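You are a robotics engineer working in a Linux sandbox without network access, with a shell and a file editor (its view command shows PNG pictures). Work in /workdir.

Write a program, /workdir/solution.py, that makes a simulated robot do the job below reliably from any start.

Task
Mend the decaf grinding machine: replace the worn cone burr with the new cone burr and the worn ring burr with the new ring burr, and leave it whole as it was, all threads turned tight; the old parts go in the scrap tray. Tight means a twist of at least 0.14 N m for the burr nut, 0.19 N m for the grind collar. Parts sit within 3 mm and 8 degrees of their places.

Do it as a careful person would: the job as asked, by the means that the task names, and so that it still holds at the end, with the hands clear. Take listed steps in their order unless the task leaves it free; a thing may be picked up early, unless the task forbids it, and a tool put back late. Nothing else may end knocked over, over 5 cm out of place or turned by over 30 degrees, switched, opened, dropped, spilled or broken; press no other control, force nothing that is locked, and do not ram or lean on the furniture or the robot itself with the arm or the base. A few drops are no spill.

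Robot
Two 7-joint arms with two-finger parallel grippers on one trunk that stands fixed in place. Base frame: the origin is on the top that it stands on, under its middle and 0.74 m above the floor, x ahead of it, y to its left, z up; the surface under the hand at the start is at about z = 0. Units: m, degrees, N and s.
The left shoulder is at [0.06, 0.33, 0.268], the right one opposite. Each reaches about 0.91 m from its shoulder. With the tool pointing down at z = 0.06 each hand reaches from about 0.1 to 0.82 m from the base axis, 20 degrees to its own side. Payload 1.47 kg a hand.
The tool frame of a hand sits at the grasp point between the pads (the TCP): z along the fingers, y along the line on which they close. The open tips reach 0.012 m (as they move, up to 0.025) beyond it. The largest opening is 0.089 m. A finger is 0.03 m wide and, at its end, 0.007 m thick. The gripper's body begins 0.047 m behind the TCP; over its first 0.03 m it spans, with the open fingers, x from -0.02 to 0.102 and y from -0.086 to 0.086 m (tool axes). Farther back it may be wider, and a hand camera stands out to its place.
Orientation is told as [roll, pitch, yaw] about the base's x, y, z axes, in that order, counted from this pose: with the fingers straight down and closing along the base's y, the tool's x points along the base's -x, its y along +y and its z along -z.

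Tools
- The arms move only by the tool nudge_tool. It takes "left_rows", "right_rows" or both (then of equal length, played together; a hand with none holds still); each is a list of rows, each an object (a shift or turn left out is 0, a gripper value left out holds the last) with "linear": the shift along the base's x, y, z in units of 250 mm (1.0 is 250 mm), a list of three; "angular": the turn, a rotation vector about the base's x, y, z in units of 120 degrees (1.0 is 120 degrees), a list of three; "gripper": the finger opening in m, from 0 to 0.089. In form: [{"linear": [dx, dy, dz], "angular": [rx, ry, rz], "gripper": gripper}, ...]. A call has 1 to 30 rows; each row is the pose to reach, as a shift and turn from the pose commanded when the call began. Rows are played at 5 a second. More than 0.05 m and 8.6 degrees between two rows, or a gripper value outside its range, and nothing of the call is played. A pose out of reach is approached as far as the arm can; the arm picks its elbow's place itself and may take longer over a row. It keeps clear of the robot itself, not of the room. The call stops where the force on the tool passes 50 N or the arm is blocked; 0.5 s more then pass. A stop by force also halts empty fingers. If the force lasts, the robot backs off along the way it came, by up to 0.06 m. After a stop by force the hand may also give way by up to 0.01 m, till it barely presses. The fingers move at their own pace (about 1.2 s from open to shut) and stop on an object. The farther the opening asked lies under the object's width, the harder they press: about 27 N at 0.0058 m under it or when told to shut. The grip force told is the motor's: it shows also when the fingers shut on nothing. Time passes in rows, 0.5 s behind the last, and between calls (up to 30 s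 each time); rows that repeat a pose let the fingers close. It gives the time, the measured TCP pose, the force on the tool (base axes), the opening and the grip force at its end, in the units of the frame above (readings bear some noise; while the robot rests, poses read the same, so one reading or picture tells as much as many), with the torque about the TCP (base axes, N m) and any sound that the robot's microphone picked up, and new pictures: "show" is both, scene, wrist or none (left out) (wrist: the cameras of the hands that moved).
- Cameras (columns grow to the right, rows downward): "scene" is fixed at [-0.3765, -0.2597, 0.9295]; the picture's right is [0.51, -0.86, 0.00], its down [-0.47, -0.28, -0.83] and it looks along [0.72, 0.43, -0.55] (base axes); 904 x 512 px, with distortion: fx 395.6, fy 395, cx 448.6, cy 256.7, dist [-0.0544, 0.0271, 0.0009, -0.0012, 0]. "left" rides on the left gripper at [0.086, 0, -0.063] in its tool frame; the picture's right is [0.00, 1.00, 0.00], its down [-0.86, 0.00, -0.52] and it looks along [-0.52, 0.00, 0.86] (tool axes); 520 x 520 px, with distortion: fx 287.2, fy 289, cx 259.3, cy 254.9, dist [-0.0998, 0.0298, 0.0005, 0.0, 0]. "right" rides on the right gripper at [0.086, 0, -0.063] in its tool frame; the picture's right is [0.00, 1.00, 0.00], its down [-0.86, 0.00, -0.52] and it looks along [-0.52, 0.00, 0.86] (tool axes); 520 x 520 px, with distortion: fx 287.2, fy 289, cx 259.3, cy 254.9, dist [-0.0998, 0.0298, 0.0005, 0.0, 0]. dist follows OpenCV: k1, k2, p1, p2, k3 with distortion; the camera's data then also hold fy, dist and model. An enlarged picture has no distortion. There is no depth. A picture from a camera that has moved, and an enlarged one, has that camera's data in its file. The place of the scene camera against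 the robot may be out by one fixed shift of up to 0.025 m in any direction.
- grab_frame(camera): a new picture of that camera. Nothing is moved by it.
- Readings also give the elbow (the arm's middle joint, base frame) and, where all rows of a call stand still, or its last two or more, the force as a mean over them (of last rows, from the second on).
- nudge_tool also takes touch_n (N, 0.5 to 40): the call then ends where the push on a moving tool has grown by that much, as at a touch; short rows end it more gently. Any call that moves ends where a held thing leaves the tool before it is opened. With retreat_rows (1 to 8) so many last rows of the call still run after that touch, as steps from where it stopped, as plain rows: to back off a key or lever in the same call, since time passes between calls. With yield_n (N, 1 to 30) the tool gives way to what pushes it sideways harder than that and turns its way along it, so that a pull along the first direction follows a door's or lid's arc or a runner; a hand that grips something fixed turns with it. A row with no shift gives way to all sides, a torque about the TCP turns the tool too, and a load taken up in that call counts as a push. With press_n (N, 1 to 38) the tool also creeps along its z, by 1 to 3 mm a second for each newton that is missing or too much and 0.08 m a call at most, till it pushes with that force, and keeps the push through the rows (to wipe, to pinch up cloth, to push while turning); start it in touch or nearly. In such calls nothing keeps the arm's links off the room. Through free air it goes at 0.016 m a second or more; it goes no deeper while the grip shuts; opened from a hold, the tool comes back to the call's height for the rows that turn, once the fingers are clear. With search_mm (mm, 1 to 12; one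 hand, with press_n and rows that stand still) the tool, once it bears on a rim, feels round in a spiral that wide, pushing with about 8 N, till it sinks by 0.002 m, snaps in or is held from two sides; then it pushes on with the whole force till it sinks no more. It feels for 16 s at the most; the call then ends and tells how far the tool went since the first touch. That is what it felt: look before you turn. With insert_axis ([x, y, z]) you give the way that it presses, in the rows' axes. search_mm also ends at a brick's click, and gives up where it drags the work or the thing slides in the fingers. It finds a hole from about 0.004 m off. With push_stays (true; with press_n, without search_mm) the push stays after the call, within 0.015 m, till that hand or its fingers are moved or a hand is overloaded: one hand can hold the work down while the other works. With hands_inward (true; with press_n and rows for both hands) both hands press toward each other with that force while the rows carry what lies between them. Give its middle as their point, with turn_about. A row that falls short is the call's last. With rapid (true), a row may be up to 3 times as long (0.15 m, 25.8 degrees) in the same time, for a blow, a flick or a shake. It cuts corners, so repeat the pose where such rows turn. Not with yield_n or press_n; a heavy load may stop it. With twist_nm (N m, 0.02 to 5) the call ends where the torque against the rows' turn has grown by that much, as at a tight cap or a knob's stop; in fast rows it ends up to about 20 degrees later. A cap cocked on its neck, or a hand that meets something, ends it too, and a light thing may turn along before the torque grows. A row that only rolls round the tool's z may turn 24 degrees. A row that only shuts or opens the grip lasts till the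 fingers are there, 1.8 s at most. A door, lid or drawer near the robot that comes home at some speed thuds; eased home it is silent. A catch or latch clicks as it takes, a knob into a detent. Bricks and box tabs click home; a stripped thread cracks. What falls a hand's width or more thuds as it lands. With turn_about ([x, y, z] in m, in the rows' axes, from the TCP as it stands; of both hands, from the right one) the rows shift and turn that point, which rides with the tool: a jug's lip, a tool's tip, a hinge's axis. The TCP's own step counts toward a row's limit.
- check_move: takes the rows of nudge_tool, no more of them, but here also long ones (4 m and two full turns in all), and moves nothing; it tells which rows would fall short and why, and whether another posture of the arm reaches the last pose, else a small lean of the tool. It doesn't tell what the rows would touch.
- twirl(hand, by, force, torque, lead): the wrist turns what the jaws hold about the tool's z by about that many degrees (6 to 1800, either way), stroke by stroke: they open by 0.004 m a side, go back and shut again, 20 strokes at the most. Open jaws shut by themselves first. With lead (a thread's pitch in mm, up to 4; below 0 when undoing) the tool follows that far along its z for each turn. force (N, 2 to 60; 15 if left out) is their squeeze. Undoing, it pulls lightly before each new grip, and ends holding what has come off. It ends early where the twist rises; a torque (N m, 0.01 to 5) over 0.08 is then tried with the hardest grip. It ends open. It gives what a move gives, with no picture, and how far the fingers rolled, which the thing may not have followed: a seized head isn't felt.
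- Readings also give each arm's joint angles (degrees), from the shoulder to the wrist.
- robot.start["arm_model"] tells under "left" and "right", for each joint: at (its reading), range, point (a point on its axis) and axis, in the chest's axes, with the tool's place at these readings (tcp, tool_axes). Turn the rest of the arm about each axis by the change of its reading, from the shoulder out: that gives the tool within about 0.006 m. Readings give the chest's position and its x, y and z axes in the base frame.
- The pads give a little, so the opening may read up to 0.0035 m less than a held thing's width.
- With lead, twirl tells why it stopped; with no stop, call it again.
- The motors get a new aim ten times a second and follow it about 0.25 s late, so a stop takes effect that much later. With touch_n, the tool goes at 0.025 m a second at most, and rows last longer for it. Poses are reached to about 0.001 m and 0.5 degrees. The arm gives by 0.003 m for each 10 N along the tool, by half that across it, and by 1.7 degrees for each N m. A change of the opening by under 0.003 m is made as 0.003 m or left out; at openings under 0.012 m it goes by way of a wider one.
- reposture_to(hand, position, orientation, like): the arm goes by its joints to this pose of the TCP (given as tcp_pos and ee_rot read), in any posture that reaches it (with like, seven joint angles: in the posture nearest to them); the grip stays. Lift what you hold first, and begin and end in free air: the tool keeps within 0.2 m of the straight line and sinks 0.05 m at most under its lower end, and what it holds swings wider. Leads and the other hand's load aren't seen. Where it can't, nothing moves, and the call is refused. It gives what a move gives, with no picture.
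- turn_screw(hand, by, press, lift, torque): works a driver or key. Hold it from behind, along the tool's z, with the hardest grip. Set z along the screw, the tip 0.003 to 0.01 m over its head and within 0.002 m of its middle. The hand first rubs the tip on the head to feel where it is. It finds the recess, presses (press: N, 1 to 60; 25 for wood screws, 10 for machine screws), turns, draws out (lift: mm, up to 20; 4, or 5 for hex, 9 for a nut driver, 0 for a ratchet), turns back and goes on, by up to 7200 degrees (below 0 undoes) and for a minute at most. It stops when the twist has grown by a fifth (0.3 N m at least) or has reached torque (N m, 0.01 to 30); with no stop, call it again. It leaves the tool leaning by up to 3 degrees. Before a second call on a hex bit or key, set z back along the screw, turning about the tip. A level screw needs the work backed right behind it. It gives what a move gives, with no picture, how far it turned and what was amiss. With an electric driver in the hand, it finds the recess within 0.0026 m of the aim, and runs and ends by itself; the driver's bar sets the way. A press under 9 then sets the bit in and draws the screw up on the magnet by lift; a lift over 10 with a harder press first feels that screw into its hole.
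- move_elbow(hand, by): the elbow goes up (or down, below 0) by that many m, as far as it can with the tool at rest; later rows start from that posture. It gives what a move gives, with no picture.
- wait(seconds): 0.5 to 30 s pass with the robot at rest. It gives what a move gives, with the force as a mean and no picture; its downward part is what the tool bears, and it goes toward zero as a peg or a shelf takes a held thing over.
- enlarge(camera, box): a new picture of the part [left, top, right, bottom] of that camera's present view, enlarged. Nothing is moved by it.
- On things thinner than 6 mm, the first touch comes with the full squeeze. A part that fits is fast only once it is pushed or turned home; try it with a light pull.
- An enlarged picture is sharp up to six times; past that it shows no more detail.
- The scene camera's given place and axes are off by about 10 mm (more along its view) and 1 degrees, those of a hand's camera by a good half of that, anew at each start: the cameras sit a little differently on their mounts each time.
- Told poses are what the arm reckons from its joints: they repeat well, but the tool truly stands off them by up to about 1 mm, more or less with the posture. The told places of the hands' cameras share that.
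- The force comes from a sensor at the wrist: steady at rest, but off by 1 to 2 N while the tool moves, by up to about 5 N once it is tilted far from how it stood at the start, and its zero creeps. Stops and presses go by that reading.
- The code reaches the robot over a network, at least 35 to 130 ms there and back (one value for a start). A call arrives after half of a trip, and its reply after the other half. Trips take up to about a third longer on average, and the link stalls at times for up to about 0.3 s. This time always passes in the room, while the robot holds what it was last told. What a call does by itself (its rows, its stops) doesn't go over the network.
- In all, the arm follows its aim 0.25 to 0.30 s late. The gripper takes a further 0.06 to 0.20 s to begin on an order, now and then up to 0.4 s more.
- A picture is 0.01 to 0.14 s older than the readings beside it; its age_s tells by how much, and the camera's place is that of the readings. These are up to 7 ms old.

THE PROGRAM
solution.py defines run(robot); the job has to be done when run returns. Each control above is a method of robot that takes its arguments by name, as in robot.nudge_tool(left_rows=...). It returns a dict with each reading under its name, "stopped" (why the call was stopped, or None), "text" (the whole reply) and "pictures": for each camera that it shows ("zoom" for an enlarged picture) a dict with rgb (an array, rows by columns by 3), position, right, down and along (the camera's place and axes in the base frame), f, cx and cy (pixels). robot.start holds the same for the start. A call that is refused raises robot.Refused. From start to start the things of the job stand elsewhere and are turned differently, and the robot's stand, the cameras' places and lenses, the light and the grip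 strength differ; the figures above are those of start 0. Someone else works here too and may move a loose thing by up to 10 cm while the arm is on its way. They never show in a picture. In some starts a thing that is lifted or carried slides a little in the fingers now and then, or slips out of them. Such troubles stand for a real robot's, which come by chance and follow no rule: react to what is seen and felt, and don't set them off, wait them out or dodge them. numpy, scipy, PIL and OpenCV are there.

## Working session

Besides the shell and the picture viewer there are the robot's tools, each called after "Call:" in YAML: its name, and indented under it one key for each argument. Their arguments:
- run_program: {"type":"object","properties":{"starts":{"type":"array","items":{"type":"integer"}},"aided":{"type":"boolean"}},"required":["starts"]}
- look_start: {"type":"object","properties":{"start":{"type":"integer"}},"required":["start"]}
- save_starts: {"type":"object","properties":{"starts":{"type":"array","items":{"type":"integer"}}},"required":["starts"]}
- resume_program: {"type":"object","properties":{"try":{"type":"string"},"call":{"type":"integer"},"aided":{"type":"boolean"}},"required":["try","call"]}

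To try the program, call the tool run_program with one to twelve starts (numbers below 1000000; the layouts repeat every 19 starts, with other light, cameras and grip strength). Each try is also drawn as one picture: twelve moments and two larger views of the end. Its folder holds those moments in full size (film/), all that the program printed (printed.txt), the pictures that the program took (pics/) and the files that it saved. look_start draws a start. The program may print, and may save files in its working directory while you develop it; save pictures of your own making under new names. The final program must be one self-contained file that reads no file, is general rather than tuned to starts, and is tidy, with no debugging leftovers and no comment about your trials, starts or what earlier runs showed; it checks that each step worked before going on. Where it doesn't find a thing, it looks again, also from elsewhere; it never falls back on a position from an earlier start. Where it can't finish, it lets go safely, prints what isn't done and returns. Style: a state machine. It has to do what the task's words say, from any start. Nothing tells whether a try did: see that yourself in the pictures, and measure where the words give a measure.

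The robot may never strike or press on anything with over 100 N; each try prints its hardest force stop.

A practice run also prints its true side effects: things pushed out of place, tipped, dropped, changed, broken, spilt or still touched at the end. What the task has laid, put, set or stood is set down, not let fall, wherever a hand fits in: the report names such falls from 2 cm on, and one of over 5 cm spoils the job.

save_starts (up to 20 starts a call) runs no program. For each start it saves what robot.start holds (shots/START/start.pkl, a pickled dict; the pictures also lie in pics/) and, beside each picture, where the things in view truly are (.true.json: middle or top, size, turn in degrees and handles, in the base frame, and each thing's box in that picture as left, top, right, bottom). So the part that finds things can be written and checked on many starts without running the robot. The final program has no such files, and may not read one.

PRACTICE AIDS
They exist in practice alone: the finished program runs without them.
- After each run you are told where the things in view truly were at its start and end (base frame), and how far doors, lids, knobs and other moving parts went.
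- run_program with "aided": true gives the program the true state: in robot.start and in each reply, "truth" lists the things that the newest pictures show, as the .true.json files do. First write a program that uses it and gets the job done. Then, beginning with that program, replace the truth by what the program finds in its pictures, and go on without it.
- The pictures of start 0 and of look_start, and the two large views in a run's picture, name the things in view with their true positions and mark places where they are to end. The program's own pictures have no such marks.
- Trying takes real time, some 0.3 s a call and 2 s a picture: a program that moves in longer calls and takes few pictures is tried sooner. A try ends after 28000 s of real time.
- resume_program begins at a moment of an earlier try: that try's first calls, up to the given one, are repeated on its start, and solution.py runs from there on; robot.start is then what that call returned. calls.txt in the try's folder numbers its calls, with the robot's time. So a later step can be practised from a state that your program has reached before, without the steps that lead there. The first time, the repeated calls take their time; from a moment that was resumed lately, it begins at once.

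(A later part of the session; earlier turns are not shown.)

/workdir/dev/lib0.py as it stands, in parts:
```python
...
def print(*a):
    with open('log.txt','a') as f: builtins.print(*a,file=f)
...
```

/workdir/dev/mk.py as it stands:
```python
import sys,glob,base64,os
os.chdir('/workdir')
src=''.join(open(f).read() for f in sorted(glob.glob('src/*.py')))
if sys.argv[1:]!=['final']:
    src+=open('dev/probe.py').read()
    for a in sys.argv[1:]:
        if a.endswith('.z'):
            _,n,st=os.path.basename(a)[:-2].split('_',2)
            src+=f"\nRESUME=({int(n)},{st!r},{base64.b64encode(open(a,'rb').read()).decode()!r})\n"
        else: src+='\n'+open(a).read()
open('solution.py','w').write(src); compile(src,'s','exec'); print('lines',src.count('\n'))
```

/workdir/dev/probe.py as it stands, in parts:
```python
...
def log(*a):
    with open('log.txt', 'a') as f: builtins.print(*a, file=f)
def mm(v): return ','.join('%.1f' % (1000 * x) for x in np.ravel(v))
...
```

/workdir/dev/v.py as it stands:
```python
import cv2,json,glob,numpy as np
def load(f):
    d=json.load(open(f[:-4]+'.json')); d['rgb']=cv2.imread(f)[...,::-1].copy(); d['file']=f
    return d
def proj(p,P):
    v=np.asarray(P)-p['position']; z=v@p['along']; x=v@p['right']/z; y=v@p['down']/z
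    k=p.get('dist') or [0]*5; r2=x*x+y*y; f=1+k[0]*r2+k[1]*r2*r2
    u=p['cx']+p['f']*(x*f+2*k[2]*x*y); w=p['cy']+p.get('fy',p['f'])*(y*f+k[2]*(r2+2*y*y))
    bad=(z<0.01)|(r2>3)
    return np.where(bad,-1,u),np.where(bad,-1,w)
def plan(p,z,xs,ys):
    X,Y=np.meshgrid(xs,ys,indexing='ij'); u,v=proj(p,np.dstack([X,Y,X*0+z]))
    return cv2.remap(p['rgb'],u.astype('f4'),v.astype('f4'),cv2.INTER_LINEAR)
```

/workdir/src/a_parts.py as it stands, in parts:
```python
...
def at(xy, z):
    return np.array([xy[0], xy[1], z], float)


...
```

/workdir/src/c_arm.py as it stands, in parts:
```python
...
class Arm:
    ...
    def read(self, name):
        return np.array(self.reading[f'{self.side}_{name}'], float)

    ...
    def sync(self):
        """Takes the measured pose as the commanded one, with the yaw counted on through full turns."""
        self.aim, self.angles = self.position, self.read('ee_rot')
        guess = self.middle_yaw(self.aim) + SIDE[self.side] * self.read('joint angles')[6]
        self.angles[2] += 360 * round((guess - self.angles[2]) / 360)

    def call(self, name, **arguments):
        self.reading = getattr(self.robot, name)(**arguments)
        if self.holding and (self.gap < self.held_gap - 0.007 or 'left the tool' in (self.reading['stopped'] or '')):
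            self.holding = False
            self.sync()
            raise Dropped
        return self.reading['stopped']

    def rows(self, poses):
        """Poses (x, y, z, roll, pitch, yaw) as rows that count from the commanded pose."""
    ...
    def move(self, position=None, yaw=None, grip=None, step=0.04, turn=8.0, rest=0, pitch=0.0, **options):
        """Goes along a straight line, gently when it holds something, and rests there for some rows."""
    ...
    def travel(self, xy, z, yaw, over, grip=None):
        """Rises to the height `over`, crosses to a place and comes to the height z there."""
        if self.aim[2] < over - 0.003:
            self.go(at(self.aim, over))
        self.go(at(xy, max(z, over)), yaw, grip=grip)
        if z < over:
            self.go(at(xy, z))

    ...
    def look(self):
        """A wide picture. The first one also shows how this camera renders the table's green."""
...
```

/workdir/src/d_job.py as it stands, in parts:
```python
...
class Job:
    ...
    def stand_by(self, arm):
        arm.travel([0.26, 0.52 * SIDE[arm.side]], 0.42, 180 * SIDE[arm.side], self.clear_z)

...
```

```bash
cd /workdir; cat dev/probe.py dev/off.py dev/pick.py dev/mont.py; ls runs | tail -30; ls runs/026_start12 | head -40
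```

```text
# ---- development wrapper
import builtins, pickle, traceback, time
TRUTH = {}
def log(*a):
    with open('log.txt', 'a') as f: builtins.print(*a, file=f)
def mm(v): return ','.join('%.1f' % (1000 * x) for x in np.ravel(v))
class Spy:
    def __init__(s, robot):
        s._r = robot; s.start = robot.start; s.Refused = robot.Refused; s.n = 0; s.t = 0; s.note(robot.start)
    def note(s, r):
        for t in (r.get('truth') or []): TRUTH[t['name']] = t
    def __getattr__(s, name):
        def f(**kw):
            s.n += 1
            r = getattr(s._r, name)(**kw); s.note(r)
            h = kw.get('hand') or kw.get('camera') or ('left' if 'left_rows' in kw else 'right' if 'right_rows' in kw else (JOB.arm.side if JOB.arm else 'left'))
            if 'time_s' not in r:
                log(f'  #{s.n} {name} {h[0]}', r['text'][:150].replace('\n', ' ') if name == 'check_move' and 'every row' not in r['text'] else ''); return r
            s.t = r['time_s']
            std = ('time_s', 'left_', 'right_', 'chest', 'stops so far', 'head pan', 'stopped:')
            extra = [l[:130] for l in r['text'].split('\n') if not l.startswith(std) and 'joints allow' not in l and l != r['stopped']]
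            opts = {k: v for k, v in kw.items() if not k.endswith('_rows') and k != 'hand'}
            g = lambda k: ','.join(str(x) for x in r[f'{h}_{k}'])
            st = (r['stopped'] or '').replace('the force on the tool changed by as much as was asked', 'TOUCH').split('; the commanded')[0][:90]
            log(f"  #{s.n} {s.t:.0f}s {'mv' if name == 'nudge_tool' else name} {h[0]} {opts or ''} p={mm(r[h + '_tcp_pos'])} r={g('ee_rot')} F={g('ft_force')} Tz={r[h + '_wrist_torque'][2]} g={r[h + '_finger_gap'] * 1000:.1f}", st, *extra)
            return r
        return f
def watch(owner, name, show):
    get, put = (owner.__getitem__, owner.__setitem__) if isinstance(owner, dict) else (lambda k: getattr(owner, k), lambda k, v: setattr(owner, k, v))
    try: old = get(name)
    except (KeyError, AttributeError): return
    def new(*a, **k):
        out = old(*a, **k)
        try: log('   *', name, show(out, *a))
        except Exception as e: log('   *', name, 'ERR', e)
        return out
    new.__name__ = name; put(name, new)
def true_of(name):
    t = TRUTH.get(name)
    return f"[true {mm(t['centre'])} tilt {t.get('tilt')}]" if t else ''
def show_rim(r): return 'None' if r is None else f'{mm(r.xy)} z={r.z * 1000:.0f} r={r.radius * 1000:.2f} q={r.quality:.2f} s={r.score:.2f}'
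G = globals()
watch(Job, 'calibrate', lambda o, j, arm: f"{o} {arm.side} t={mm(arm.mount[:3])} w={np.round(np.degrees(arm.mount[3:]), 2)} axis={mm(j.axis)} {true_of('hopper lid')} miss={mm(LAST.get('miss', []))}")
LAST = {}
_sm = solve_mount
def solve_mount(*a):
    o = _sm(*a); LAST['miss'] = o[2]; return o
watch(G, 'find_rim', lambda o, *a: show_rim(o))
watch(Job, 'choose_parking', lambda o, j: f'{mm(o[0])} yaw {o[1]}')
watch(Job, 'sight_machine', lambda o, j, *a: f"{o} axis={mm(j.axis)} {true_of(j.part.name if j.part else '')}")
watch(Job, 'sight_part', lambda o, j, *a: f"{o} {mm(j.part.xy)} foot {j.part.foot} {true_of(j.part.name.replace('hopper', 'dose hopper'))}")
def show_held(o, j, *a):
    t = TRUTH.get(j.part.name.replace('hopper', 'dose hopper')); s = ''
    if t:
        d = np.array(t['centre']) - j.arm.position; s = f"true x,y={mm(hand_axes(j.arm.yaw) @ d[:2])} hold={(j.arm.position[2] - t['foot_top_z'][0]) * 1000:.1f} tilt={t.get('tilt')}"
    return f"{j.part.name} {o} {s}"
watch(Job, 'seen_in_hand', lambda o, j: show_held(o and round(o * 1000, 1), j) + f' believed off={j.offset * 1000:.1f} hold={j.hold * 1000:.1f}')
watch(Arm, 'is_fast', lambda o, a: o)
def wrap_state(name):
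    old = getattr(Job, name, None)
    if not old: return
    def new(j):
        log(f"== {name} {j.part.name if j.part else ''} (after call {j.robot.n}, {j.robot.t:.0f}s)")
        if name in SNAP:
            keep = j.robot; j.robot = None
            for a in j.arms.values(): a.robot = None; a.reading = {k: v for k, v in a.reading.items() if k != 'pictures'}
            plain = lambda o: o.__dict__
            try:
                import io, zlib
                class P(pickle.Pickler):
                    def persistent_id(s, o): return o.__name__ if isinstance(o, type) and G.get(o.__name__) is o and o.__module__ == Job.__module__ else None
                b = io.BytesIO(); P(b, 2).dump(j); open(f'snap_{keep.n:03d}_{name}.z', 'wb').write(zlib.compress(b.getvalue()))
            except Exception as e: log('snap failed', e)
            j.robot = keep
            for a in j.arms.values(): a.robot = keep
        try: return old(j)
        except Exception as e:
            log('!!', type(e).__name__, e)
            if not isinstance(e, (Failure, Dropped, Hindered)): log(traceback.format_exc())
            raise
    new.__name__ = name; setattr(Job, name, new)
SNAP = ('grasp', 'insert', 'recover', 'screw', 'search', 'set_down', 'loosen')
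for _n in ('survey', 'grasp', 'unscrew', 'lift', 'set_down', 'insert', 'screw', 'confirm', 'recover', 'search', 'finish', 'give_up', 'tighten', 'stand_up', 'inspect', 'loosen', 'let_go', 'back_off'): wrap_state(_n)
RESUME = None
def run(robot):
    global JOB
    spy = Spy(robot)
    if RESUME:
        import base64, io, zlib
        class U(pickle.Unpickler):
            def persistent_load(s, k): return G[k]
        JOB = U(io.BytesIO(zlib.decompress(base64.b64decode(RESUME[2])))).load(); JOB.robot = spy; spy.n = RESUME[0]
        for a in JOB.arms.values(): a.robot = spy
        JOB.survey = G['EXPERIMENT'](JOB) if 'EXPERIMENT' in G else getattr(JOB, RESUME[1])
    else:
        JOB = Job(spy)
    JOB.run()
    log('END', spy.t, JOB.trouble); log('TRUTH', {k: v for k, v in TRUTH.items() if 'burr' in k or 'collar' in k or 'hopper' in k})
import sys,io,zlib,pickle,glob,numpy as np,cv2
sys.path[:0]=['/workdir/dev']
from v import load
from pick import zooms,sheet
G={'__name__':'sol'}
import types; M=types.ModuleType('sol'); sys.modules['sol']=M
exec(''.join(open(f).read() for f in sorted(glob.glob('/workdir/src/*.py'))),M.__dict__)
globals().update({k:v for k,v in M.__dict__.items() if not k.startswith('__')})
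def snap(f):
    class U(pickle.Unpickler):
        def persistent_load(s,k): return M.__dict__[k]
    return U(io.BytesIO(zlib.decompress(open(f,'rb').read()))).load()
def mm(v): return ','.join('%.1f' % (1000 * x) for x in np.ravel(v))
# pick.py run tag size cols : zooms that precede log lines with the tag
import sys,glob,cv2,numpy as np,re
def zooms(run):
    fs=sorted(glob.glob(run+'/pics/*zoom.png')); out=[]; k=-1; st=''
    for l in open(run+'/log.txt'):
        if l.startswith('=='): st=l[3:].split('(')[0].strip()
        if re.match(r'  #\d+ enlarge',l): k+=1
        m=re.match(r'   \* (sight_\w+|seen_in_hand)',l)
        if m and 0<=k<len(fs): out.append((m.group(1),st,fs[k],l.strip()))
    return out
def sheet(items,size,cols,name='tmp/a.png'):
    ims=[]
    for im,t in items:
        im=cv2.resize(cv2.imread(im) if isinstance(im,str) else im,(size,size),interpolation=cv2.INTER_AREA); cv2.putText(im,t,(3,12),0,0.42,(0,255,255),1); ims.append(im)
    while len(ims)%cols: ims.append(ims[0]*0)
    cv2.imwrite('/workdir/'+name,np.vstack([np.hstack(ims[i:i+cols]) for i in range(0,len(ims),cols)]))
if __name__=='__main__':
    items=[]
    for run in sorted(glob.glob(f'/workdir/runs/{sys.argv[1]}*')):
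        items+=[(f,f.split('/')[-1][:3]+' '+st) for tag,st,f,l in zooms(run) if re.search(sys.argv[2],tag+' '+st)]
    sheet(items,int(sys.argv[3]),int(sys.argv[4]))
import sys,cv2,glob,numpy as np
# mont.py run size cols pattern...
run=glob.glob(f'runs/{sys.argv[1]}*')[0]; size=int(sys.argv[2]); cols=int(sys.argv[3])
fs=[]
for p in sys.argv[4:]: fs+=sorted(glob.glob(f'{run}/pics/{p}*.png') or glob.glob(f'{run}/{p}*.png'))
ims=[]
for f in fs:
    im=cv2.imread(f); h,w=im.shape[:2]; k=size/max(h,w)
    im=cv2.resize(im,None,fx=k,fy=k,interpolation=cv2.INTER_AREA); c=np.zeros((size,size,3),np.uint8); c[:im.shape[0],:im.shape[1]]=im[:size,:size]
    cv2.putText(c,f.split('/')[-1][:-4],(3,14),0,0.5,(0,255,255),1); ims.append(c)
while len(ims)%cols: ims.append(ims[0]*0)
cv2.imwrite('tmp/a.png',np.vstack([np.hstack(ims[i:i+cols]) for i in range(0,len(ims),cols)]))
019_start10
019_start11
019_start12
019_start13
019_start14
019_start7
020_start1
021_start13
021_start3
021_start7
022_start13
022_start3
022_start7
023_start3
024_start12
024_start13
024_start3
025_start0
026_start12
026_start13
026_start14
026_start15
026_start16
026_start17
026_start18
026_start19
026_start20
026_start21
026_start23
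026_start24
calls.txt
film
film.png
log.txt
pics
printed.txt
snap_044_grasp.z
snap_052_loosen.z
snap_057_loosen.z
snap_060_set_down.z
snap_075_grasp.z
snap_084_loosen.z
snap_105_set_down.z
snap_120_grasp.z
snap_131_grasp.z
snap_141_grasp.z
snap_149_loosen.z
snap_152_set_down.z
snap_167_grasp.z
snap_176_loosen.z
snap_215_set_down.z
snap_217_recover.z
snap_220_search.z
snap_228_grasp.z
snap_236_grasp.z
snap_244_grasp.z
snap_252_grasp.z
snap_260_grasp.z
solution.py
```

View /workdir/runs/026_start12/film.png

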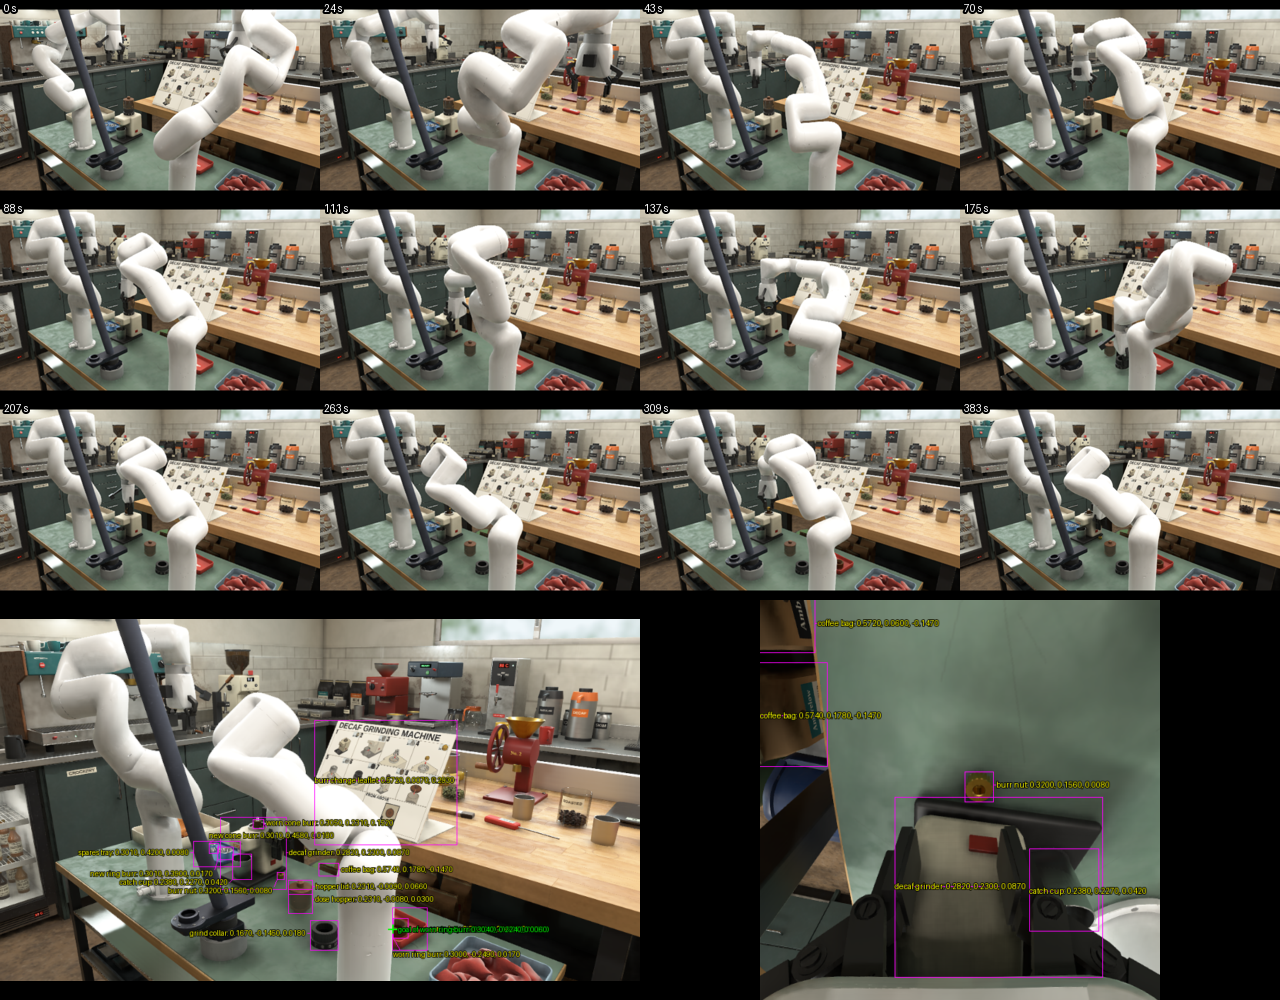

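```bash
cd /workdir; sed -n '/== set_down burr nut/,$p' runs/026_start12/log.txt | cut -c1-220 | head -50; tail -1 runs/026_start12/log.txt | cut -c1-2500; ls runs/026_start12/pics | tail -30
```

```text
== set_down burr nut (after call 215, 334s)
   * choose_parking 280.0,-88.0 yaw -255.0
  #216 check_move r 
  #217 338s mv r  p=290.4,113.5,249.8 r=-0.1,0.3,-92.5 F=0.2,0.3,0.4 Tz=0.0 g=0.0 stopped in row 17 (right hand): the held thing left the tool heard: thud
!! Dropped 
== recover burr nut (after call 217, 338s)
  #218 340s mv r  p=290.6,113.3,249.7 r=-0.1,0.3,-92.5 F=0.2,0.2,0.4 Tz=0.01 g=44.3 
  #219 341s mv r  p=290.0,113.3,310.4 r=-0.1,0.2,-92.5 F=-0.3,-0.3,0.2 Tz=0.01 g=44.3 
  #220 grab_frame r 
== search burr nut (after call 220, 341s)
  #221 check_move r 
  #222 342s mv r  p=290.2,95.3,249.8 r=-0.1,-0.3,-89.3 F=0.2,0.1,0.4 Tz=0.0 g=44.3 
  #223 grab_frame r 
  #224 enlarge r 
   * find_rim 321.2,155.6 z=21 r=7.23 q=0.34 s=0.59
  #225 check_move r 
  #226 check_move r 
  #227 348s mv r  p=305.6,229.3,249.8 r=0.0,0.3,101.5 F=0.2,-0.2,0.6 Tz=0.01 g=44.3 
  #228 enlarge r 
   * find_rim 320.0,158.1 z=15 r=7.16 q=0.71 s=0.49
   * sight_part True 320.0,158.1 foot 0.0 [true 320.0,156.0,8.0 tilt 180]
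== grasp burr nut (after call 228, 348s)
  #229 check_move r 
  #230 check_move r 
  #231 349s mv r  p=303.9,232.2,250.1 r=0.0,0.3,101.7 F=0.1,-0.1,0.5 Tz=0.0 g=44.3 
  #232 enlarge r 
   * find_rim 320.0,158.2 z=15 r=7.11 q=0.71 s=0.52
   * sight_part True 320.0,158.2 foot 0.0 [true 320.0,156.0,8.0 tilt 180]
  #233 350s mv r  p=319.1,157.9,249.9 r=0.0,-0.1,102.2 F=0.5,0.3,0.5 Tz=0.0 g=44.3 
  #234 352s mv r  p=327.3,160.1,92.2 r=-3.3,-2.9,101.7 F=-1.1,-3.3,0.8 Tz=-0.09 g=44.3 stopped in row 7 (right hand): the force on the tool passed its limit at 85 N (the reading
!! Hindered the right hand was stopped on its way: stopped in row 7 (right hand): the force on the tool passed its limit at 85 N (the readings are from after the stop); the commanded pose is now the measured one
== back_off burr nut (after call 234, 352s)
  #235 353s mv r  p=326.9,160.1,92.5 r=-2.9,-3.0,101.7 F=-0.7,-3.3,1.5 Tz=-0.09 g=44.3 
  #236 355s mv r  p=325.8,161.0,251.9 r=0.3,0.4,101.8 F=0.0,0.4,0.3 Tz=0.0 g=44.3 
== grasp burr nut (after call 236, 355s)
  #237 check_move r 
  #238 check_move r 
  #239 356s mv r  p=302.3,233.5,251.6 r=0.4,0.4,102.3 F=-0.1,0.4,0.7 Tz=0.01 g=44.3 
  #240 enlarge r 
   * find_rim 319.5,158.4 z=15 r=7.18 q=0.72 s=0.52
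   * sight_part True 319.5,158.4 foot 0.0 [true 320.0,156.0,8.0 tilt 180]
  #241 357s mv r  p=317.2,158.8,250.5 r=0.6,0.0,102.3 F=-0.3,0.6,0.5 Tz=0.01 g=44.3 
  #242 359s mv r  p=318.6,159.5,96.2 r=0.3,0.0,102.2 F=-1.3,-2.1,2.9 Tz=-0.04 g=44.3 stopped in row 7 (right hand): the force on the tool passed its limit at 66 N (the reading
!! Hindered the right hand was stopped on its way: stopped in row 7 (right hand): the force on the tool passed its limit at 66 N (the readings are from after the stop); the commanded pose is now the measured one
== back_off burr nut (after call 242, 359s)
  #243 360s mv r  p=318.8,160.2,96.4 r=0.5,0.1,102.2 F=0.0,-0.1,0.9 Tz=0.0 g=44.3 
  #244 361s mv r  p=318.1,160.4,249.7 r=0.1,0.4,102.3 F=-0.3,0.1,0.7 Tz=0.01 g=44.3 
== grasp burr nut (after call 244, 361s)
  #245 check_move r 
  #246 check_move r 
TRUTH {'new cone burr': {'name': 'new cone burr', 'centre': [0.301, 0.458, 0.018], 'size': [0.031, 0.031, 0.024], 'yaw': -90.0, 'tilt': 0, 'foot_top_z': [0.006, 0.03]}, 'new ring burr': {'name': 'new ring burr', 'centre': [0.301, 0.39, 0.017], 'size': [0.048, 0.048, 0.022], 'yaw': -90.0, 'tilt': 0, 'foot_top_z': [0.006, 0.028]}, 'dose hopper': {'name': 'dose hopper', 'centre': [0.231, -0.008, 0.03], 'size': [0.06, 0.06, 0.06], 'yaw': -88.0, 'tilt': 0, 'foot_top_z': [0.0, 0.06]}, 'hopper lid': {'name': 'hopper lid', 'centre': [0.231, -0.009, 0.066], 'size': [0.06, 0.06, 0.026], 'yaw': -88.0, 'tilt': 0, 'foot_top_z': [0.053, 0.079]}, 'grind collar': {'name': 'grind collar', 'centre': [0.167, -0.145, 0.018], 'size': [0.063, 0.063, 0.036], 'yaw': -101.0, 'tilt': 0, 'foot_top_z': [0.0, 0.036]}, 'burr scrap tray': {'name': 'burr scrap tray', 'top': [0.304, -0.224, 0.006], 'size': [0.144, 0.104], 'yaw': -96.0}, 'burr change leaflet': {'name': 'burr change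 leaflet', 'centre': [0.572, 0.007, 0.293], 'size': [0.42, 0.193, 0.265], 'yaw': -94.0, 'tilt': 0, 'foot_top_z': [0.16, 0.425]}, 'burr nut': {'name': 'burr nut', 'centre': [0.32, 0.156, 0.008], 'size': [0.021, 0.021, 0.015], 'yaw': 94.0, 'tilt': 180, 'foot_top_z': [0.0, 0.015]}, 'worn cone burr': {'name': 'worn cone burr', 'centre': [0.305, 0.231, 0.152], 'size': [0.031, 0.031, 0.024], 'yaw': -87.0, 'tilt': 0, 'foot_top_z': [0.14, 0.164]}, 'worn ring burr': {'name': 'worn ring burr', 'centre': [0.3, -0.249, 0.017], 'size': [0.048, 0.048, 0.022], 'yaw': -92.0, 'tilt': 0, 'foot_top_z': [0.006, 0.028]}}
197_zoom.json
197_zoom.png
202_zoom.json
202_zoom.png
207_zoom.json
207_zoom.png
248_zoom.json
248_zoom.png
251_zoom.json
251_zoom.png
256_right.json
256_right.png
259_right.json
259_right.png
260_zoom.json
260_zoom.png
265_zoom.json
265_zoom.png
269_zoom.json
269_zoom.png
277_zoom.json
277_zoom.png
285_zoom.json
285_zoom.png
294_zoom.json
294_zoom.png
302_zoom.json
302_zoom.png
305_right.json
305_right.png
```

```bash
cd /workdir; grep -l -E "left the tool|Dropped" runs/*/log.txt runs/*/printed.txt 2>/dev/null; for r in 13 23; do echo "--- $r"; grep -B9 -A22 "!! Dropped" runs/026_start$r/log.txt | grep -v check_move | cut -c1-200; done
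```

```text
runs/010_start0/log.txt
runs/011_start0/log.txt
runs/014_start0/log.txt
runs/022_start13/log.txt
runs/026_start12/log.txt
runs/026_start13/log.txt
runs/026_start23/log.txt
--- 13
  #359 559s mv l  p=300.3,340.2,149.9 r=0.0,-0.5,112.3 F=-0.2,0.0,0.0 Tz=0.0 g=71.5 
  #360 560s mv l  p=299.5,340.5,56.4 r=0.0,-0.5,112.3 F=-0.2,0.1,0.1 Tz=0.01 g=71.5 
  #361 562s mv l {'touch_n': 4} p=300.0,340.8,41.2 r=0.0,-0.5,112.3 F=-0.3,-0.1,0.4 Tz=0.0 g=71.5 
  #362 563s mv l  p=300.0,340.6,41.3 r=0.0,-0.5,112.3 F=-0.3,-0.2,0.7 Tz=0.0 g=47.5 
  #363 enlarge l 
   * find_rim 299.3,342.9 z=25 r=23.59 q=0.95 s=0.89
   * seen_in_hand new ring burr 35.4 true x,y=0.6,0.2 hold=35.3 tilt=0 believed off=0.6 hold=35.3
== lift new ring burr (after call 363, 563s)
  #364 566s mv l  p=299.8,340.4,145.6 r=0.0,-0.4,112.4 F=-0.4,-0.1,0.2 Tz=0.0 g=0.0 stopped in row 6 (left hand): the held thing left the tool
!! Dropped 
== recover new ring burr (after call 364, 566s)
  #365 568s mv l  p=300.0,340.4,145.6 r=0.0,-0.3,112.4 F=-0.4,-0.1,0.3 Tz=0.0 g=71.5 
  #366 569s mv l  p=300.3,340.5,309.9 r=-0.1,-0.2,112.4 F=0.7,0.0,-0.1 Tz=0.0 g=71.5 
  #367 grab_frame l 
== search new ring burr (after call 367, 569s)
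  #369 570s mv l  p=293.4,361.1,249.7 r=0.0,0.3,112.4 F=0.1,0.2,0.1 Tz=0.01 g=71.5 
  #370 grab_frame l 
  #371 enlarge l 
   * find_rim 304.0,342.6 z=22 r=23.46 q=0.76 s=0.94
  #374 572s mv l  p=273.5,417.1,249.8 r=-0.1,0.3,112.8 F=-0.4,-0.1,0.1 Tz=-0.01 g=71.5 
  #375 573s mv l  p=273.5,417.4,149.6 r=0.0,0.1,112.8 F=0.0,-0.3,0.2 Tz=0.0 g=71.5 
  #376 enlarge l 
   * find_rim 304.1,341.2 z=28 r=23.29 q=0.66 s=0.89
   * sight_part True 304.1,341.2 foot 0.006 [true 304.0,341.0,17.0 tilt 0]
== grasp new ring burr (after call 376, 573s)
  #379 575s mv l  p=274.1,416.9,250.0 r=-0.1,0.1,112.8 F=-0.1,0.2,0.3 Tz=0.0 g=71.5 
  #380 576s mv l  p=274.2,415.9,250.0 r=-0.1,0.1,112.8 F=-0.1,0.0,0.3 Tz=-0.01 g=71.5 
--- 23
  #250 398s mv l  p=301.0,458.2,249.7 r=0.1,0.1,109.8 F=-0.7,-0.5,0.8 Tz=-0.02 g=44.0 
  #251 400s mv l  p=301.0,458.1,63.3 r=0.1,0.3,109.8 F=-0.6,-0.4,1.3 Tz=0.0 g=44.0 
  #252 401s mv l {'touch_n': 4} p=301.2,458.3,47.7 r=0.0,0.2,109.8 F=-0.8,-0.7,1.1 Tz=0.0 g=44.0 
  #253 403s mv l  p=301.1,458.2,47.7 r=0.0,0.2,109.8 F=-0.2,-0.7,1.3 Tz=-0.01 g=19.2 
  #254 enlarge l 
   * find_rim 300.4,461.5 z=27 r=10.30 q=0.88 s=0.72
   * seen_in_hand new cone burr 41.0 true x,y=0.2,0.2 hold=41.7 tilt=0 believed off=0.3 hold=41.7
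== lift new cone burr (after call 254, 403s)
  #255 406s mv l  p=301.9,458.1,250.8 r=-0.1,0.3,109.8 F=-0.6,-0.5,1.4 Tz=-0.02 g=0.0 stopped in row 11 (left hand): the held thing left the tool heard: thud
!! Dropped 
== recover new cone burr (after call 255, 406s)
  #256 408s mv l  p=301.7,458.2,250.5 r=0.0,0.2,109.8 F=-0.9,-0.7,0.7 Tz=-0.01 g=43.6 
  #257 409s mv l  p=301.4,457.6,310.2 r=-0.1,0.2,109.7 F=-0.6,-1.0,0.6 Tz=-0.01 g=43.6 
  #258 grab_frame l 
== search new cone burr (after call 258, 409s)
  #260 410s mv l  p=296.0,469.2,250.0 r=0.0,0.3,109.8 F=-0.5,-0.3,1.1 Tz=-0.01 g=43.6 
  #261 grab_frame l 
  #262 enlarge l 
   * find_rim 299.8,453.3 z=30 r=10.00 q=0.83 s=0.98
  #265 412s mv l  p=275.2,519.7,250.6 r=0.0,0.3,109.2 F=-1.0,-0.5,0.8 Tz=0.0 g=43.6 
  #266 enlarge l 
   * find_rim 299.4,453.6 z=30 r=10.19 q=0.76 s=0.93
   * sight_part True 299.4,453.6 foot 0.006 [true 299.0,454.0,18.0 tilt 0]
== grasp new cone burr (after call 266, 412s)
  #269 414s mv l  p=275.2,519.6,250.4 r=0.0,0.2,109.2 F=-0.9,-0.5,1.1 Tz=0.0 g=43.6 
  #270 enlarge l 
   * find_rim 299.4,453.4 z=30 r=10.20 q=0.74 s=0.94
```

```bash
cd /workdir; for f in runs/026*/log.txt; do echo -n "$f: "; grep "seen_in_hand" $f | sed -E 's/.*seen_in_hand ([a-z ]+) ([0-9.None]+) true.*hold=([0-9.-]+) tilt=([0-9]+).*believed.*/\1:\2:\3:\4/' | awk -F: '{n=$1; gsub(/ /,"",n); base[n]=(n in base)?base[n]:$3; d=$3-base[n]; if (d>1.5||d<-1.5||$4>1) printf "%s %+.0f t%s; ", n,d,$4}'; echo; done
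```

```text
runs/026_start12/log.txt: hopper -2 t0; grindcollar +3 t0; wornringburr -3 t0; 
runs/026_start13/log.txt: wornringburr +2 t0; burrnut +4 t0; 
runs/026_start14/log.txt: newconeburr +1 t2; 
runs/026_start15/log.txt: grindcollar +2 t0; grindcollar +3 t2; grindcollar +4 t2; 
runs/026_start16/log.txt: 
runs/026_start17/log.txt: 
runs/026_start18/log.txt: hopper +2 t0; grindcollar +12 t1; burrnut +2 t1; burrnut +2 t1; burrnut +6 t0; burrnut +3 t1; burrnut +5 t2; burrnut +6 t4; burrnut +7 t0; burrnut +2 t0; 
runs/026_start19/log.txt: burrnut +2 t1; 
runs/026_start20/log.txt: 
runs/026_start21/log.txt: 
runs/026_start23/log.txt: 
runs/026_start24/log.txt: 
```

```bash
cd /workdir; grep -B6 -A14 "left the tool" runs/022_start13/log.txt | cut -c1-180 | head -40; python3 dev/mont.py 026_start12 520 3 256_right 259_right 260_zoom 265_zoom 251_zoom 248_zoom
```

```text
  #57 82s mv r {'touch_n': 5} p=170.2,-48.0,241.6 r=0.1,0.0,173.7 F=0.0,0.1,-0.7 Tz=-0.01 g=60.0 
  #58 83s mv r  p=170.3,-47.7,250.1 r=0.1,0.0,173.7 F=-0.8,-0.6,2.2 Tz=-0.03 g=59.5 
  #59 enlarge r
   * sight_held hopper None true x,y=0.7,0.2 hold=83.1 tilt=0
== set_down hopper (after call 59, 83s)
   * choose_parking 264.0,128.0 yaw -90.0
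  #60 84s mv r  p=172.0,-45.4,257.0 r=0.2,0.1,174.9 F=-0.5,-0.7,5.2 Tz=0.01 g=24.7 stopped in row 2 (right hand): the held thing left the tool
!! Dropped 
== recover hopper (after call 60, 84s)
!! Failure the hopper was dropped
== give_up hopper (after call 60, 84s)
  #61 grab_frame r
```

View /workdir/tmp/a.png

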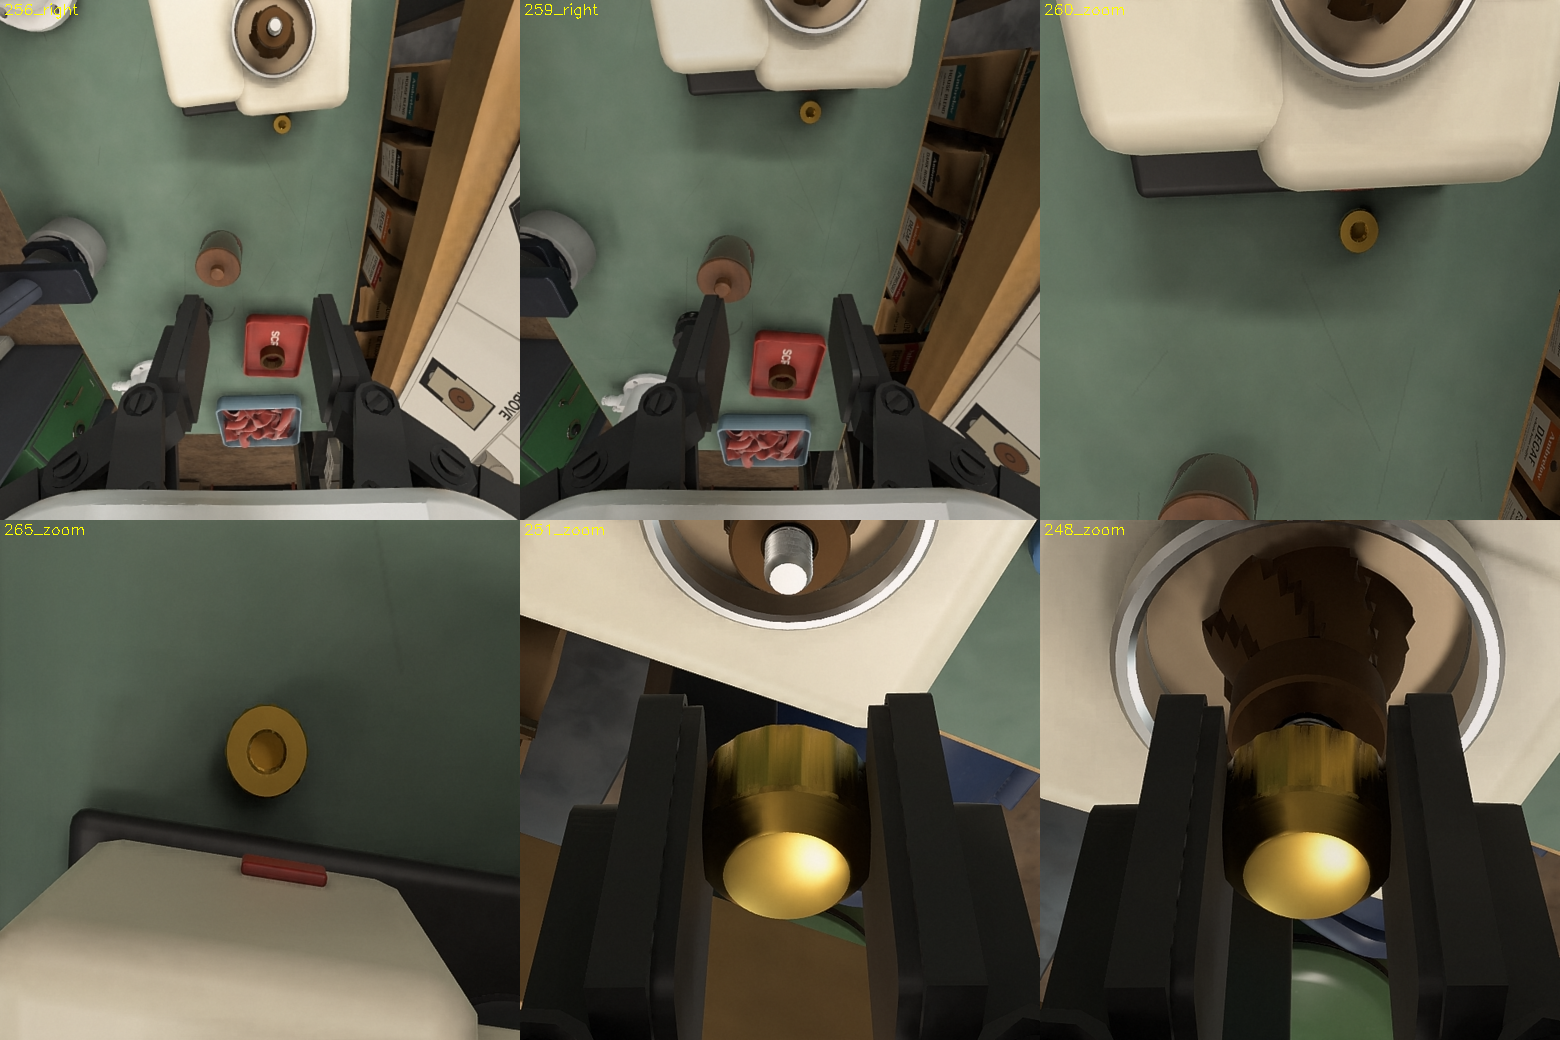

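```bash
cd /workdir; grep -B12 -A6 '!! ' runs/026_start20/log.txt | cut -c1-260 | head -50; echo ------; grep -B8 -A3 '!! ' runs/026_start21/log.txt | cut -c1-260 | head -30; grep -m1 -A3 "would" runs/026_start21/calls.txt | cut -c1-300; ls shots | tr '\n' ' '
```

```text
  #74 enlarge r 
   * find_rim 240.6,194.6 z=179 r=6.98 q=0.99 s=0.78
   * sight_machine None axis=240.6,194.6 [true 240.0,195.0,161.0 tilt 0]
  #75 113s mv r  p=240.7,194.6,249.5 r=-0.1,0.3,111.0 F=0.2,-0.5,0.4 Tz=0.0 g=87.2 
  #76 114s mv r  p=239.9,194.7,202.3 r=0.0,0.3,111.1 F=0.1,-0.2,0.2 Tz=0.01 g=87.2 
  #77 116s mv r {'touch_n': 4} p=240.6,194.8,171.9 r=0.0,0.3,111.1 F=0.2,-0.3,-0.1 Tz=0.0 g=87.2 
  #78 118s mv r  p=240.4,194.6,171.9 r=0.0,0.3,111.1 F=0.1,-0.5,-0.2 Tz=-0.01 g=61.6 
  #79 enlarge r 
   * find_rim 239.9,195.0 z=179 r=20.40 q=0.89 s=0.73
   * seen_in_hand grind collar 28.5 true x,y=-0.5,0.2 hold=28.9 tilt=0 believed off=0.1 hold=28.9
== loosen grind collar (after call 79, 118s)
  #80 121s mv r  p=240.4,194.6,173.1 r=0.0,0.3,-27.3 F=1.9,-2.0,0.8 Tz=-0.04 g=61.6  right hand out of reach, approached as far as the arm can: row 11 (row 11: the arm would meet the other arm; short by 0.0 m and 15
!! Failure the grind collar would not turn: out of reach
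== give_up grind collar (after call 80, 121s)
  #81 grab_frame r 
END 121.2 the grind collar would not turn: out of reach
TRUTH {'new cone burr': {'name': 'new cone burr', 'centre': [0.301, 0.508, 0.018], 'size': [0.031, 0.031, 0.024], 'yaw': -90.0, 'tilt': 0, 'foot_top_z': [0.006, 0.03]}, 'new ring burr': {'name': 'new ring burr', 'centre': [0.301, 0.44, 0.017], 'size': [0.048, 
------
  #142 check_move r right hand would fall short: row 6 (row 6: the arm would meet the robot's body; short by 0.095 m and 0.0 degrees; another posture of the arm reaches t
  #143 check_move r right hand would fall short: row 6 (row 6: the arm would meet the robot's body; short by 0.086 m and 0.0 degrees; no clear posture reaches the last po
  #144 check_move r right hand would fall short: row 6 (row 6: the arm would meet the robot's body; short by 0.054 m and 0.0 degrees; another posture of the arm reaches t
  #145 check_move r right hand would fall short: row 6 (row 6: the arm would meet the robot's body; short by 0.075 m and 0.0 degrees; no clear posture reaches the last po
  #146 check_move r right hand would fall short: row 6 (row 6: the arm would meet the robot's body; short by 0.097 m and 0.0 degrees; another posture of the arm reaches t
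  #147 check_move r right hand would fall short: row 6 (row 6: the arm would meet the robot's body; short by 0.093 m and 0.0 degrees; another posture of the arm reaches t
  #148 check_move r right hand would fall short: row 6 (row 6: the arm would meet the robot's body; short by 0.097 m and 0.0 degrees; another posture of the arm reaches t
  #149 check_move r right hand would fall short: row 6 (row 6: the arm would meet the robot's body; short by 0.095 m and 0.0 degrees; another posture of the arm reaches t
!! Failure the right hand does not reach the place of the worn ring burr
== give_up worn ring burr (after call 149, 202s)
  #150 grab_frame r 
END 201.6 the right hand does not reach the place of the worn ring burr
0 1 10 11 12 13 14 15 16 17 18 2 3 4 5 6 7 8 9 
```

```bash
cd /workdir; cat > dev/lay.py <<'E'
import glob,json,pickle,numpy as np
for k in range(19):
    T={}
    for f in glob.glob(f'shots/{k}/pics/*.true.json')+glob.glob(f'shots/{k}/*.true.json'):
        d=json.load(open(f)); d=d if isinstance(d,list) else d.get('things',d)
        for t in d: T[t['name']]=t
    g=lambda n:(lambda t:'%.3f,%.3f'%tuple((t.get('centre') or t.get('top'))[:2]))(T[n]) if n in T else '-'
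    print(k,'lid',g('hopper lid'),'gr',g('decaf grinder'),T.get('decaf grinder',{}).get('yaw'),'cup',g('catch cup'),'scrap',g('burr scrap tray'),'spares',g('spares tray'),'ring',g('new ring burr'),'cone',g('new cone burr'))
E
python3 dev/lay.py; python3 - <<'E'
import pickle,glob
s=pickle.load(open(glob.glob('/workdir/shots/1/start.pkl')[0],'rb'))
print(s['arm_model']['right'])
E
```

```text
0 lid 0.295,0.055 gr 0.281,0.038 -42.0 cup 0.251,0.005 scrap 0.302,-0.285 spares - ring 0.304,0.312 cone 0.301,0.380
1 lid 0.240,0.195 gr 0.219,0.200 -103.0 cup 0.176,0.210 scrap 0.301,-0.200 spares - ring 0.301,0.440 cone 0.301,0.508
2 lid 0.216,0.134 gr 0.199,0.120 -51.0 cup 0.165,0.093 scrap 0.251,-0.310 spares - ring 0.251,0.340 cone 0.251,0.408
3 lid 0.234,0.157 gr 0.212,0.159 -96.0 cup 0.168,0.163 scrap 0.304,-0.335 spares 0.301,0.370 ring 0.301,0.340 cone 0.301,0.408
4 lid 0.236,0.082 gr 0.219,0.095 -126.0 cup 0.183,0.121 scrap 0.301,-0.242 spares - ring 0.301,0.390 cone 0.301,0.458
5 lid 0.271,-0.017 gr 0.249,-0.013 -103.0 cup 0.206,-0.003 scrap 0.302,-0.333 spares - ring 0.301,0.240 cone 0.301,0.308
6 lid 0.177,0.071 gr 0.155,0.068 -81.0 cup 0.111,0.061 scrap 0.303,-0.281 spares - ring 0.301,0.340 cone 0.301,0.408
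7 lid 0.285,0.089 gr 0.264,0.095 -106.0 cup 0.222,0.107 scrap 0.254,-0.374 spares - ring 0.251,0.290 cone 0.251,0.358
8 lid 0.212,-0.050 gr 0.191,-0.056 -73.0 cup 0.148,-0.069 scrap 0.301,-0.348 spares - ring 0.300,0.324 cone 0.304,0.391
9 lid 0.228,-0.007 gr 0.207,-0.002 -105.0 cup 0.165,0.009 scrap 0.304,-0.222 spares - ring 0.303,0.392 cone 0.304,0.460
10 lid 0.236,-0.088 gr 0.218,-0.076 -124.0 cup 0.181,-0.051 scrap 0.255,-0.376 spares - ring 0.251,0.290 cone 0.251,0.358
11 lid 0.151,0.126 gr 0.131,0.134 -111.0 cup 0.090,0.150 scrap 0.301,-0.287 spares 0.301,0.370 ring 0.301,0.340 cone 0.301,0.408
12 lid 0.305,0.230 gr 0.283,0.230 -87.0 cup 0.239,0.228 scrap 0.304,-0.224 spares - ring 0.301,0.390 cone 0.301,0.458
13 lid 0.171,-0.048 gr 0.149,-0.046 -95.0 cup 0.105,-0.042 scrap 0.301,-0.310 spares - ring 0.301,0.340 cone 0.301,0.408
14 lid 0.214,0.022 gr 0.200,0.039 -140.0 cup 0.171,0.073 scrap 0.254,-0.323 spares - ring 0.253,0.292 cone 0.254,0.360
15 lid 0.243,0.033 gr 0.226,0.047 -131.0 cup 0.193,0.076 scrap 0.301,-0.313 spares - ring 0.305,0.333 cone 0.302,0.401
16 lid 0.290,-0.046 gr 0.272,-0.059 -54.0 cup 0.237,-0.085 scrap 0.301,-0.334 spares - ring 0.304,0.291 cone 0.304,0.359
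17 lid 0.260,0.081 gr 0.239,0.073 -68.0 cup 0.198,0.056 scrap 0.303,-0.264 spares 0.304,0.340 ring 0.304,0.310 cone 0.305,0.378
18 lid 0.291,-0.007 gr 0.270,0.000 -107.0 cup 0.228,0.012 scrap 0.301,-0.215 spares - ring 0.301,0.371 cone 0.305,0.439
{'at': [51.32, -0.09, 4.37, 81.92, 0.03, 98.22, -124.37], 'range': [[-175.0, 175.0], [-116.0, 118.0], [-175.0, 175.0], [-3.0, 181.0], [-175.0, 175.0], [-95.0, 178.0], [-175.0, 175.0]], 'point': [[0.06, -0.33, 0.0], [0.06, -0.33, 0.0], [0.0597, -0.3304, 0.293], [0.0893, -0.287, 0.2931], [0.2742, -0.0161, 0.4185], [0.2742, -0.0161, 0.4185], [0.317, 0.0466, 0.3215]], 'axis': [[0.0, 0.0, 1.0], [-0.7806, 0.625, 0.0], [-0.001, -0.0013, 1.0], [-0.826, 0.5637, -0.0001], [0.558, 0.8176, 0.1422], [-0.826, 0.5637, 0.0005], [-0.0008, -0.0004, -1.0]], 'slides': [False, False, False, False, False, False, False], 'tcp': [0.3168, 0.0466, 0.1717], 'tool_axes': [[-1.0, -0.001, 0.0008], [-0.001, 1.0, -0.0004], [-0.0008, -0.0004, -1.0]]}
```

```bash
cd /workdir; ls runs/026_start21/*.z runs/026_start20/*.z; cat > dev/x1.py <<'E'
def EXPERIMENT(j):
    def go():
        arm = j.arm = j.arms['left']; j.part = j.parts['new ring burr']
        def chk(xy, z, yaw):
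            t = j.robot.check_move(left_rows=arm.rows(np.array([np.r_[at(xy, z), 0, 0, yaw]])))['text']
            log('CHK', mm(xy), z, yaw, t[:330])
        xy = np.array([0.251, 0.34])
        arm.travel(xy, 0.25, 180, 0.31)
        log('J', arm.read('joint angles'), arm.read('elbow'))
        for x in (0.247, 0.251, 0.255, 0.26, 0.265):
            chk([x, 0.34], 0.04, 180)
        for yaw in (90, 135, 225, 270): chk(xy, 0.04, yaw)
        for by in (-0.01, -0.02, -0.03):
            arm.call('move_elbow', hand='left', by=by); log(arm.reading['text'][-300:])
            log('J', arm.read('joint angles'), arm.read('elbow')); arm.sync()
            chk(xy, 0.04, 180); chk([0.24, 0.34], 0.04, 180)
        arm.move(at(xy, 0.08)); log('J', arm.read('joint angles'), arm.read('elbow'))
        arm.look()
        arm.move(at(xy, 0.31)); log('J', arm.read('joint angles'), arm.read('elbow'))
        arm.move(at([0.22, 0.134], 0.33)); log('J', arm.read('joint angles'), arm.read('elbow'))
        j.stand_by(arm); log('J', arm.read('joint angles'), arm.read('elbow'))
    return go
E
python3 dev/mk.py $(ls runs/026_start21/snap_04*grasp.z | head -1) dev/x1.py
```

```text
runs/026_start20/snap_044_grasp.z
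runs/026_start20/snap_052_loosen.z
runs/026_start20/snap_055_set_down.z
runs/026_start20/snap_070_grasp.z
runs/026_start20/snap_079_loosen.z
runs/026_start21/snap_044_grasp.z
runs/026_start21/snap_052_loosen.z
runs/026_start21/snap_055_set_down.z
runs/026_start21/snap_070_grasp.z
runs/026_start21/snap_079_loosen.z
runs/026_start21/snap_100_set_down.z
runs/026_start21/snap_114_grasp.z
runs/026_start21/snap_122_loosen.z
runs/026_start21/snap_125_set_down.z
lines 1195
```

Call:
resume_program:
  try: "026_start21"
  call: 44
  aided: true

```text
start 21: the program ran to its end; ended at 84 s after 25 calls; force stops 0; side effects: none; picture: runs/027_start21/film.png
truly, at the start (base frame, m): decaf grinder middle [0.199, 0.12, 0.087], turned -51.0 degrees; new cone burr middle [0.251, 0.408, 0.018], turned -90.0 degrees; new ring burr middle [0.251, 0.34, 0.017], turned -90.0 degrees; dose hopper middle [0.216, 0.134, 0.197], turned -51.0 degrees; hopper lid middle [0.216, 0.134, 0.233], turned -51.0 degrees; catch cup middle [0.165, 0.093, 0.042], turned -51.0 degrees; grind collar middle [0.216, 0.134, 0.161], turned -51.0 degrees; burr scrap tray top [0.251, -0.31, 0.006], turned -90.0 degrees; burr change leaflet middle [0.54, -0.184, 0.293], turned -91.0 degrees; cupping bowl middle [0.73, 0.01, 0.191], turned -90.0 degrees; cupping bowl middle [0.73, 0.115, 0.191], turned -90.0 degrees; bench brush middle [0.7, -0.18, 0.167], turned -82.0 degrees; spares tray middle [0.251, 0.37, 0.008], turned -90.0 degrees
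truly, at the end (base frame, m): decaf grinder middle [0.199, 0.12, 0.087], turned -51.0 degrees; new cone burr middle [0.251, 0.408, 0.018], turned -90.0 degrees; new ring burr middle [0.251, 0.34, 0.017], turned -90.0 degrees; dose hopper middle [0.216, 0.134, 0.197], turned -51.0 degrees; hopper lid middle [0.216, 0.134, 0.233], turned -51.0 degrees; catch cup middle [0.165, 0.093, 0.042], turned -51.0 degrees; grind collar middle [0.216, 0.134, 0.161], turned -51.0 degrees; burr scrap tray top [0.251, -0.31, 0.006], turned -90.0 degrees; orange t-shirt middle [0.263, 0.604, 0.036], its own corners (two of the hem, then the upper outer ends) [[0.208, 0.522, 0.006], [0.199, 0.688, 0.013], [0.236, 0.655, 0.015], [0.259, 0.573, 0.005]], the middle of its top edge [0.272, 0.664, 0.009], 19% lying open; red napkin middle [0.214, -0.533, 0.018], its own corners [[0.147, -0.449, 0.005], [0.126, -0.61, 0.005], [0.306, -0.593, 0.005], [0.274, -0.449, 0.005]], 33% lying open; linen basket middle [0.216, -0.535, 0.018], turned -90.0 degrees; laundry basket middle [0.256, 0.598, 0.023], turned -90.0 degrees; spares tray middle [0.251, 0.37, 0.008], turned -90.0 degrees
```

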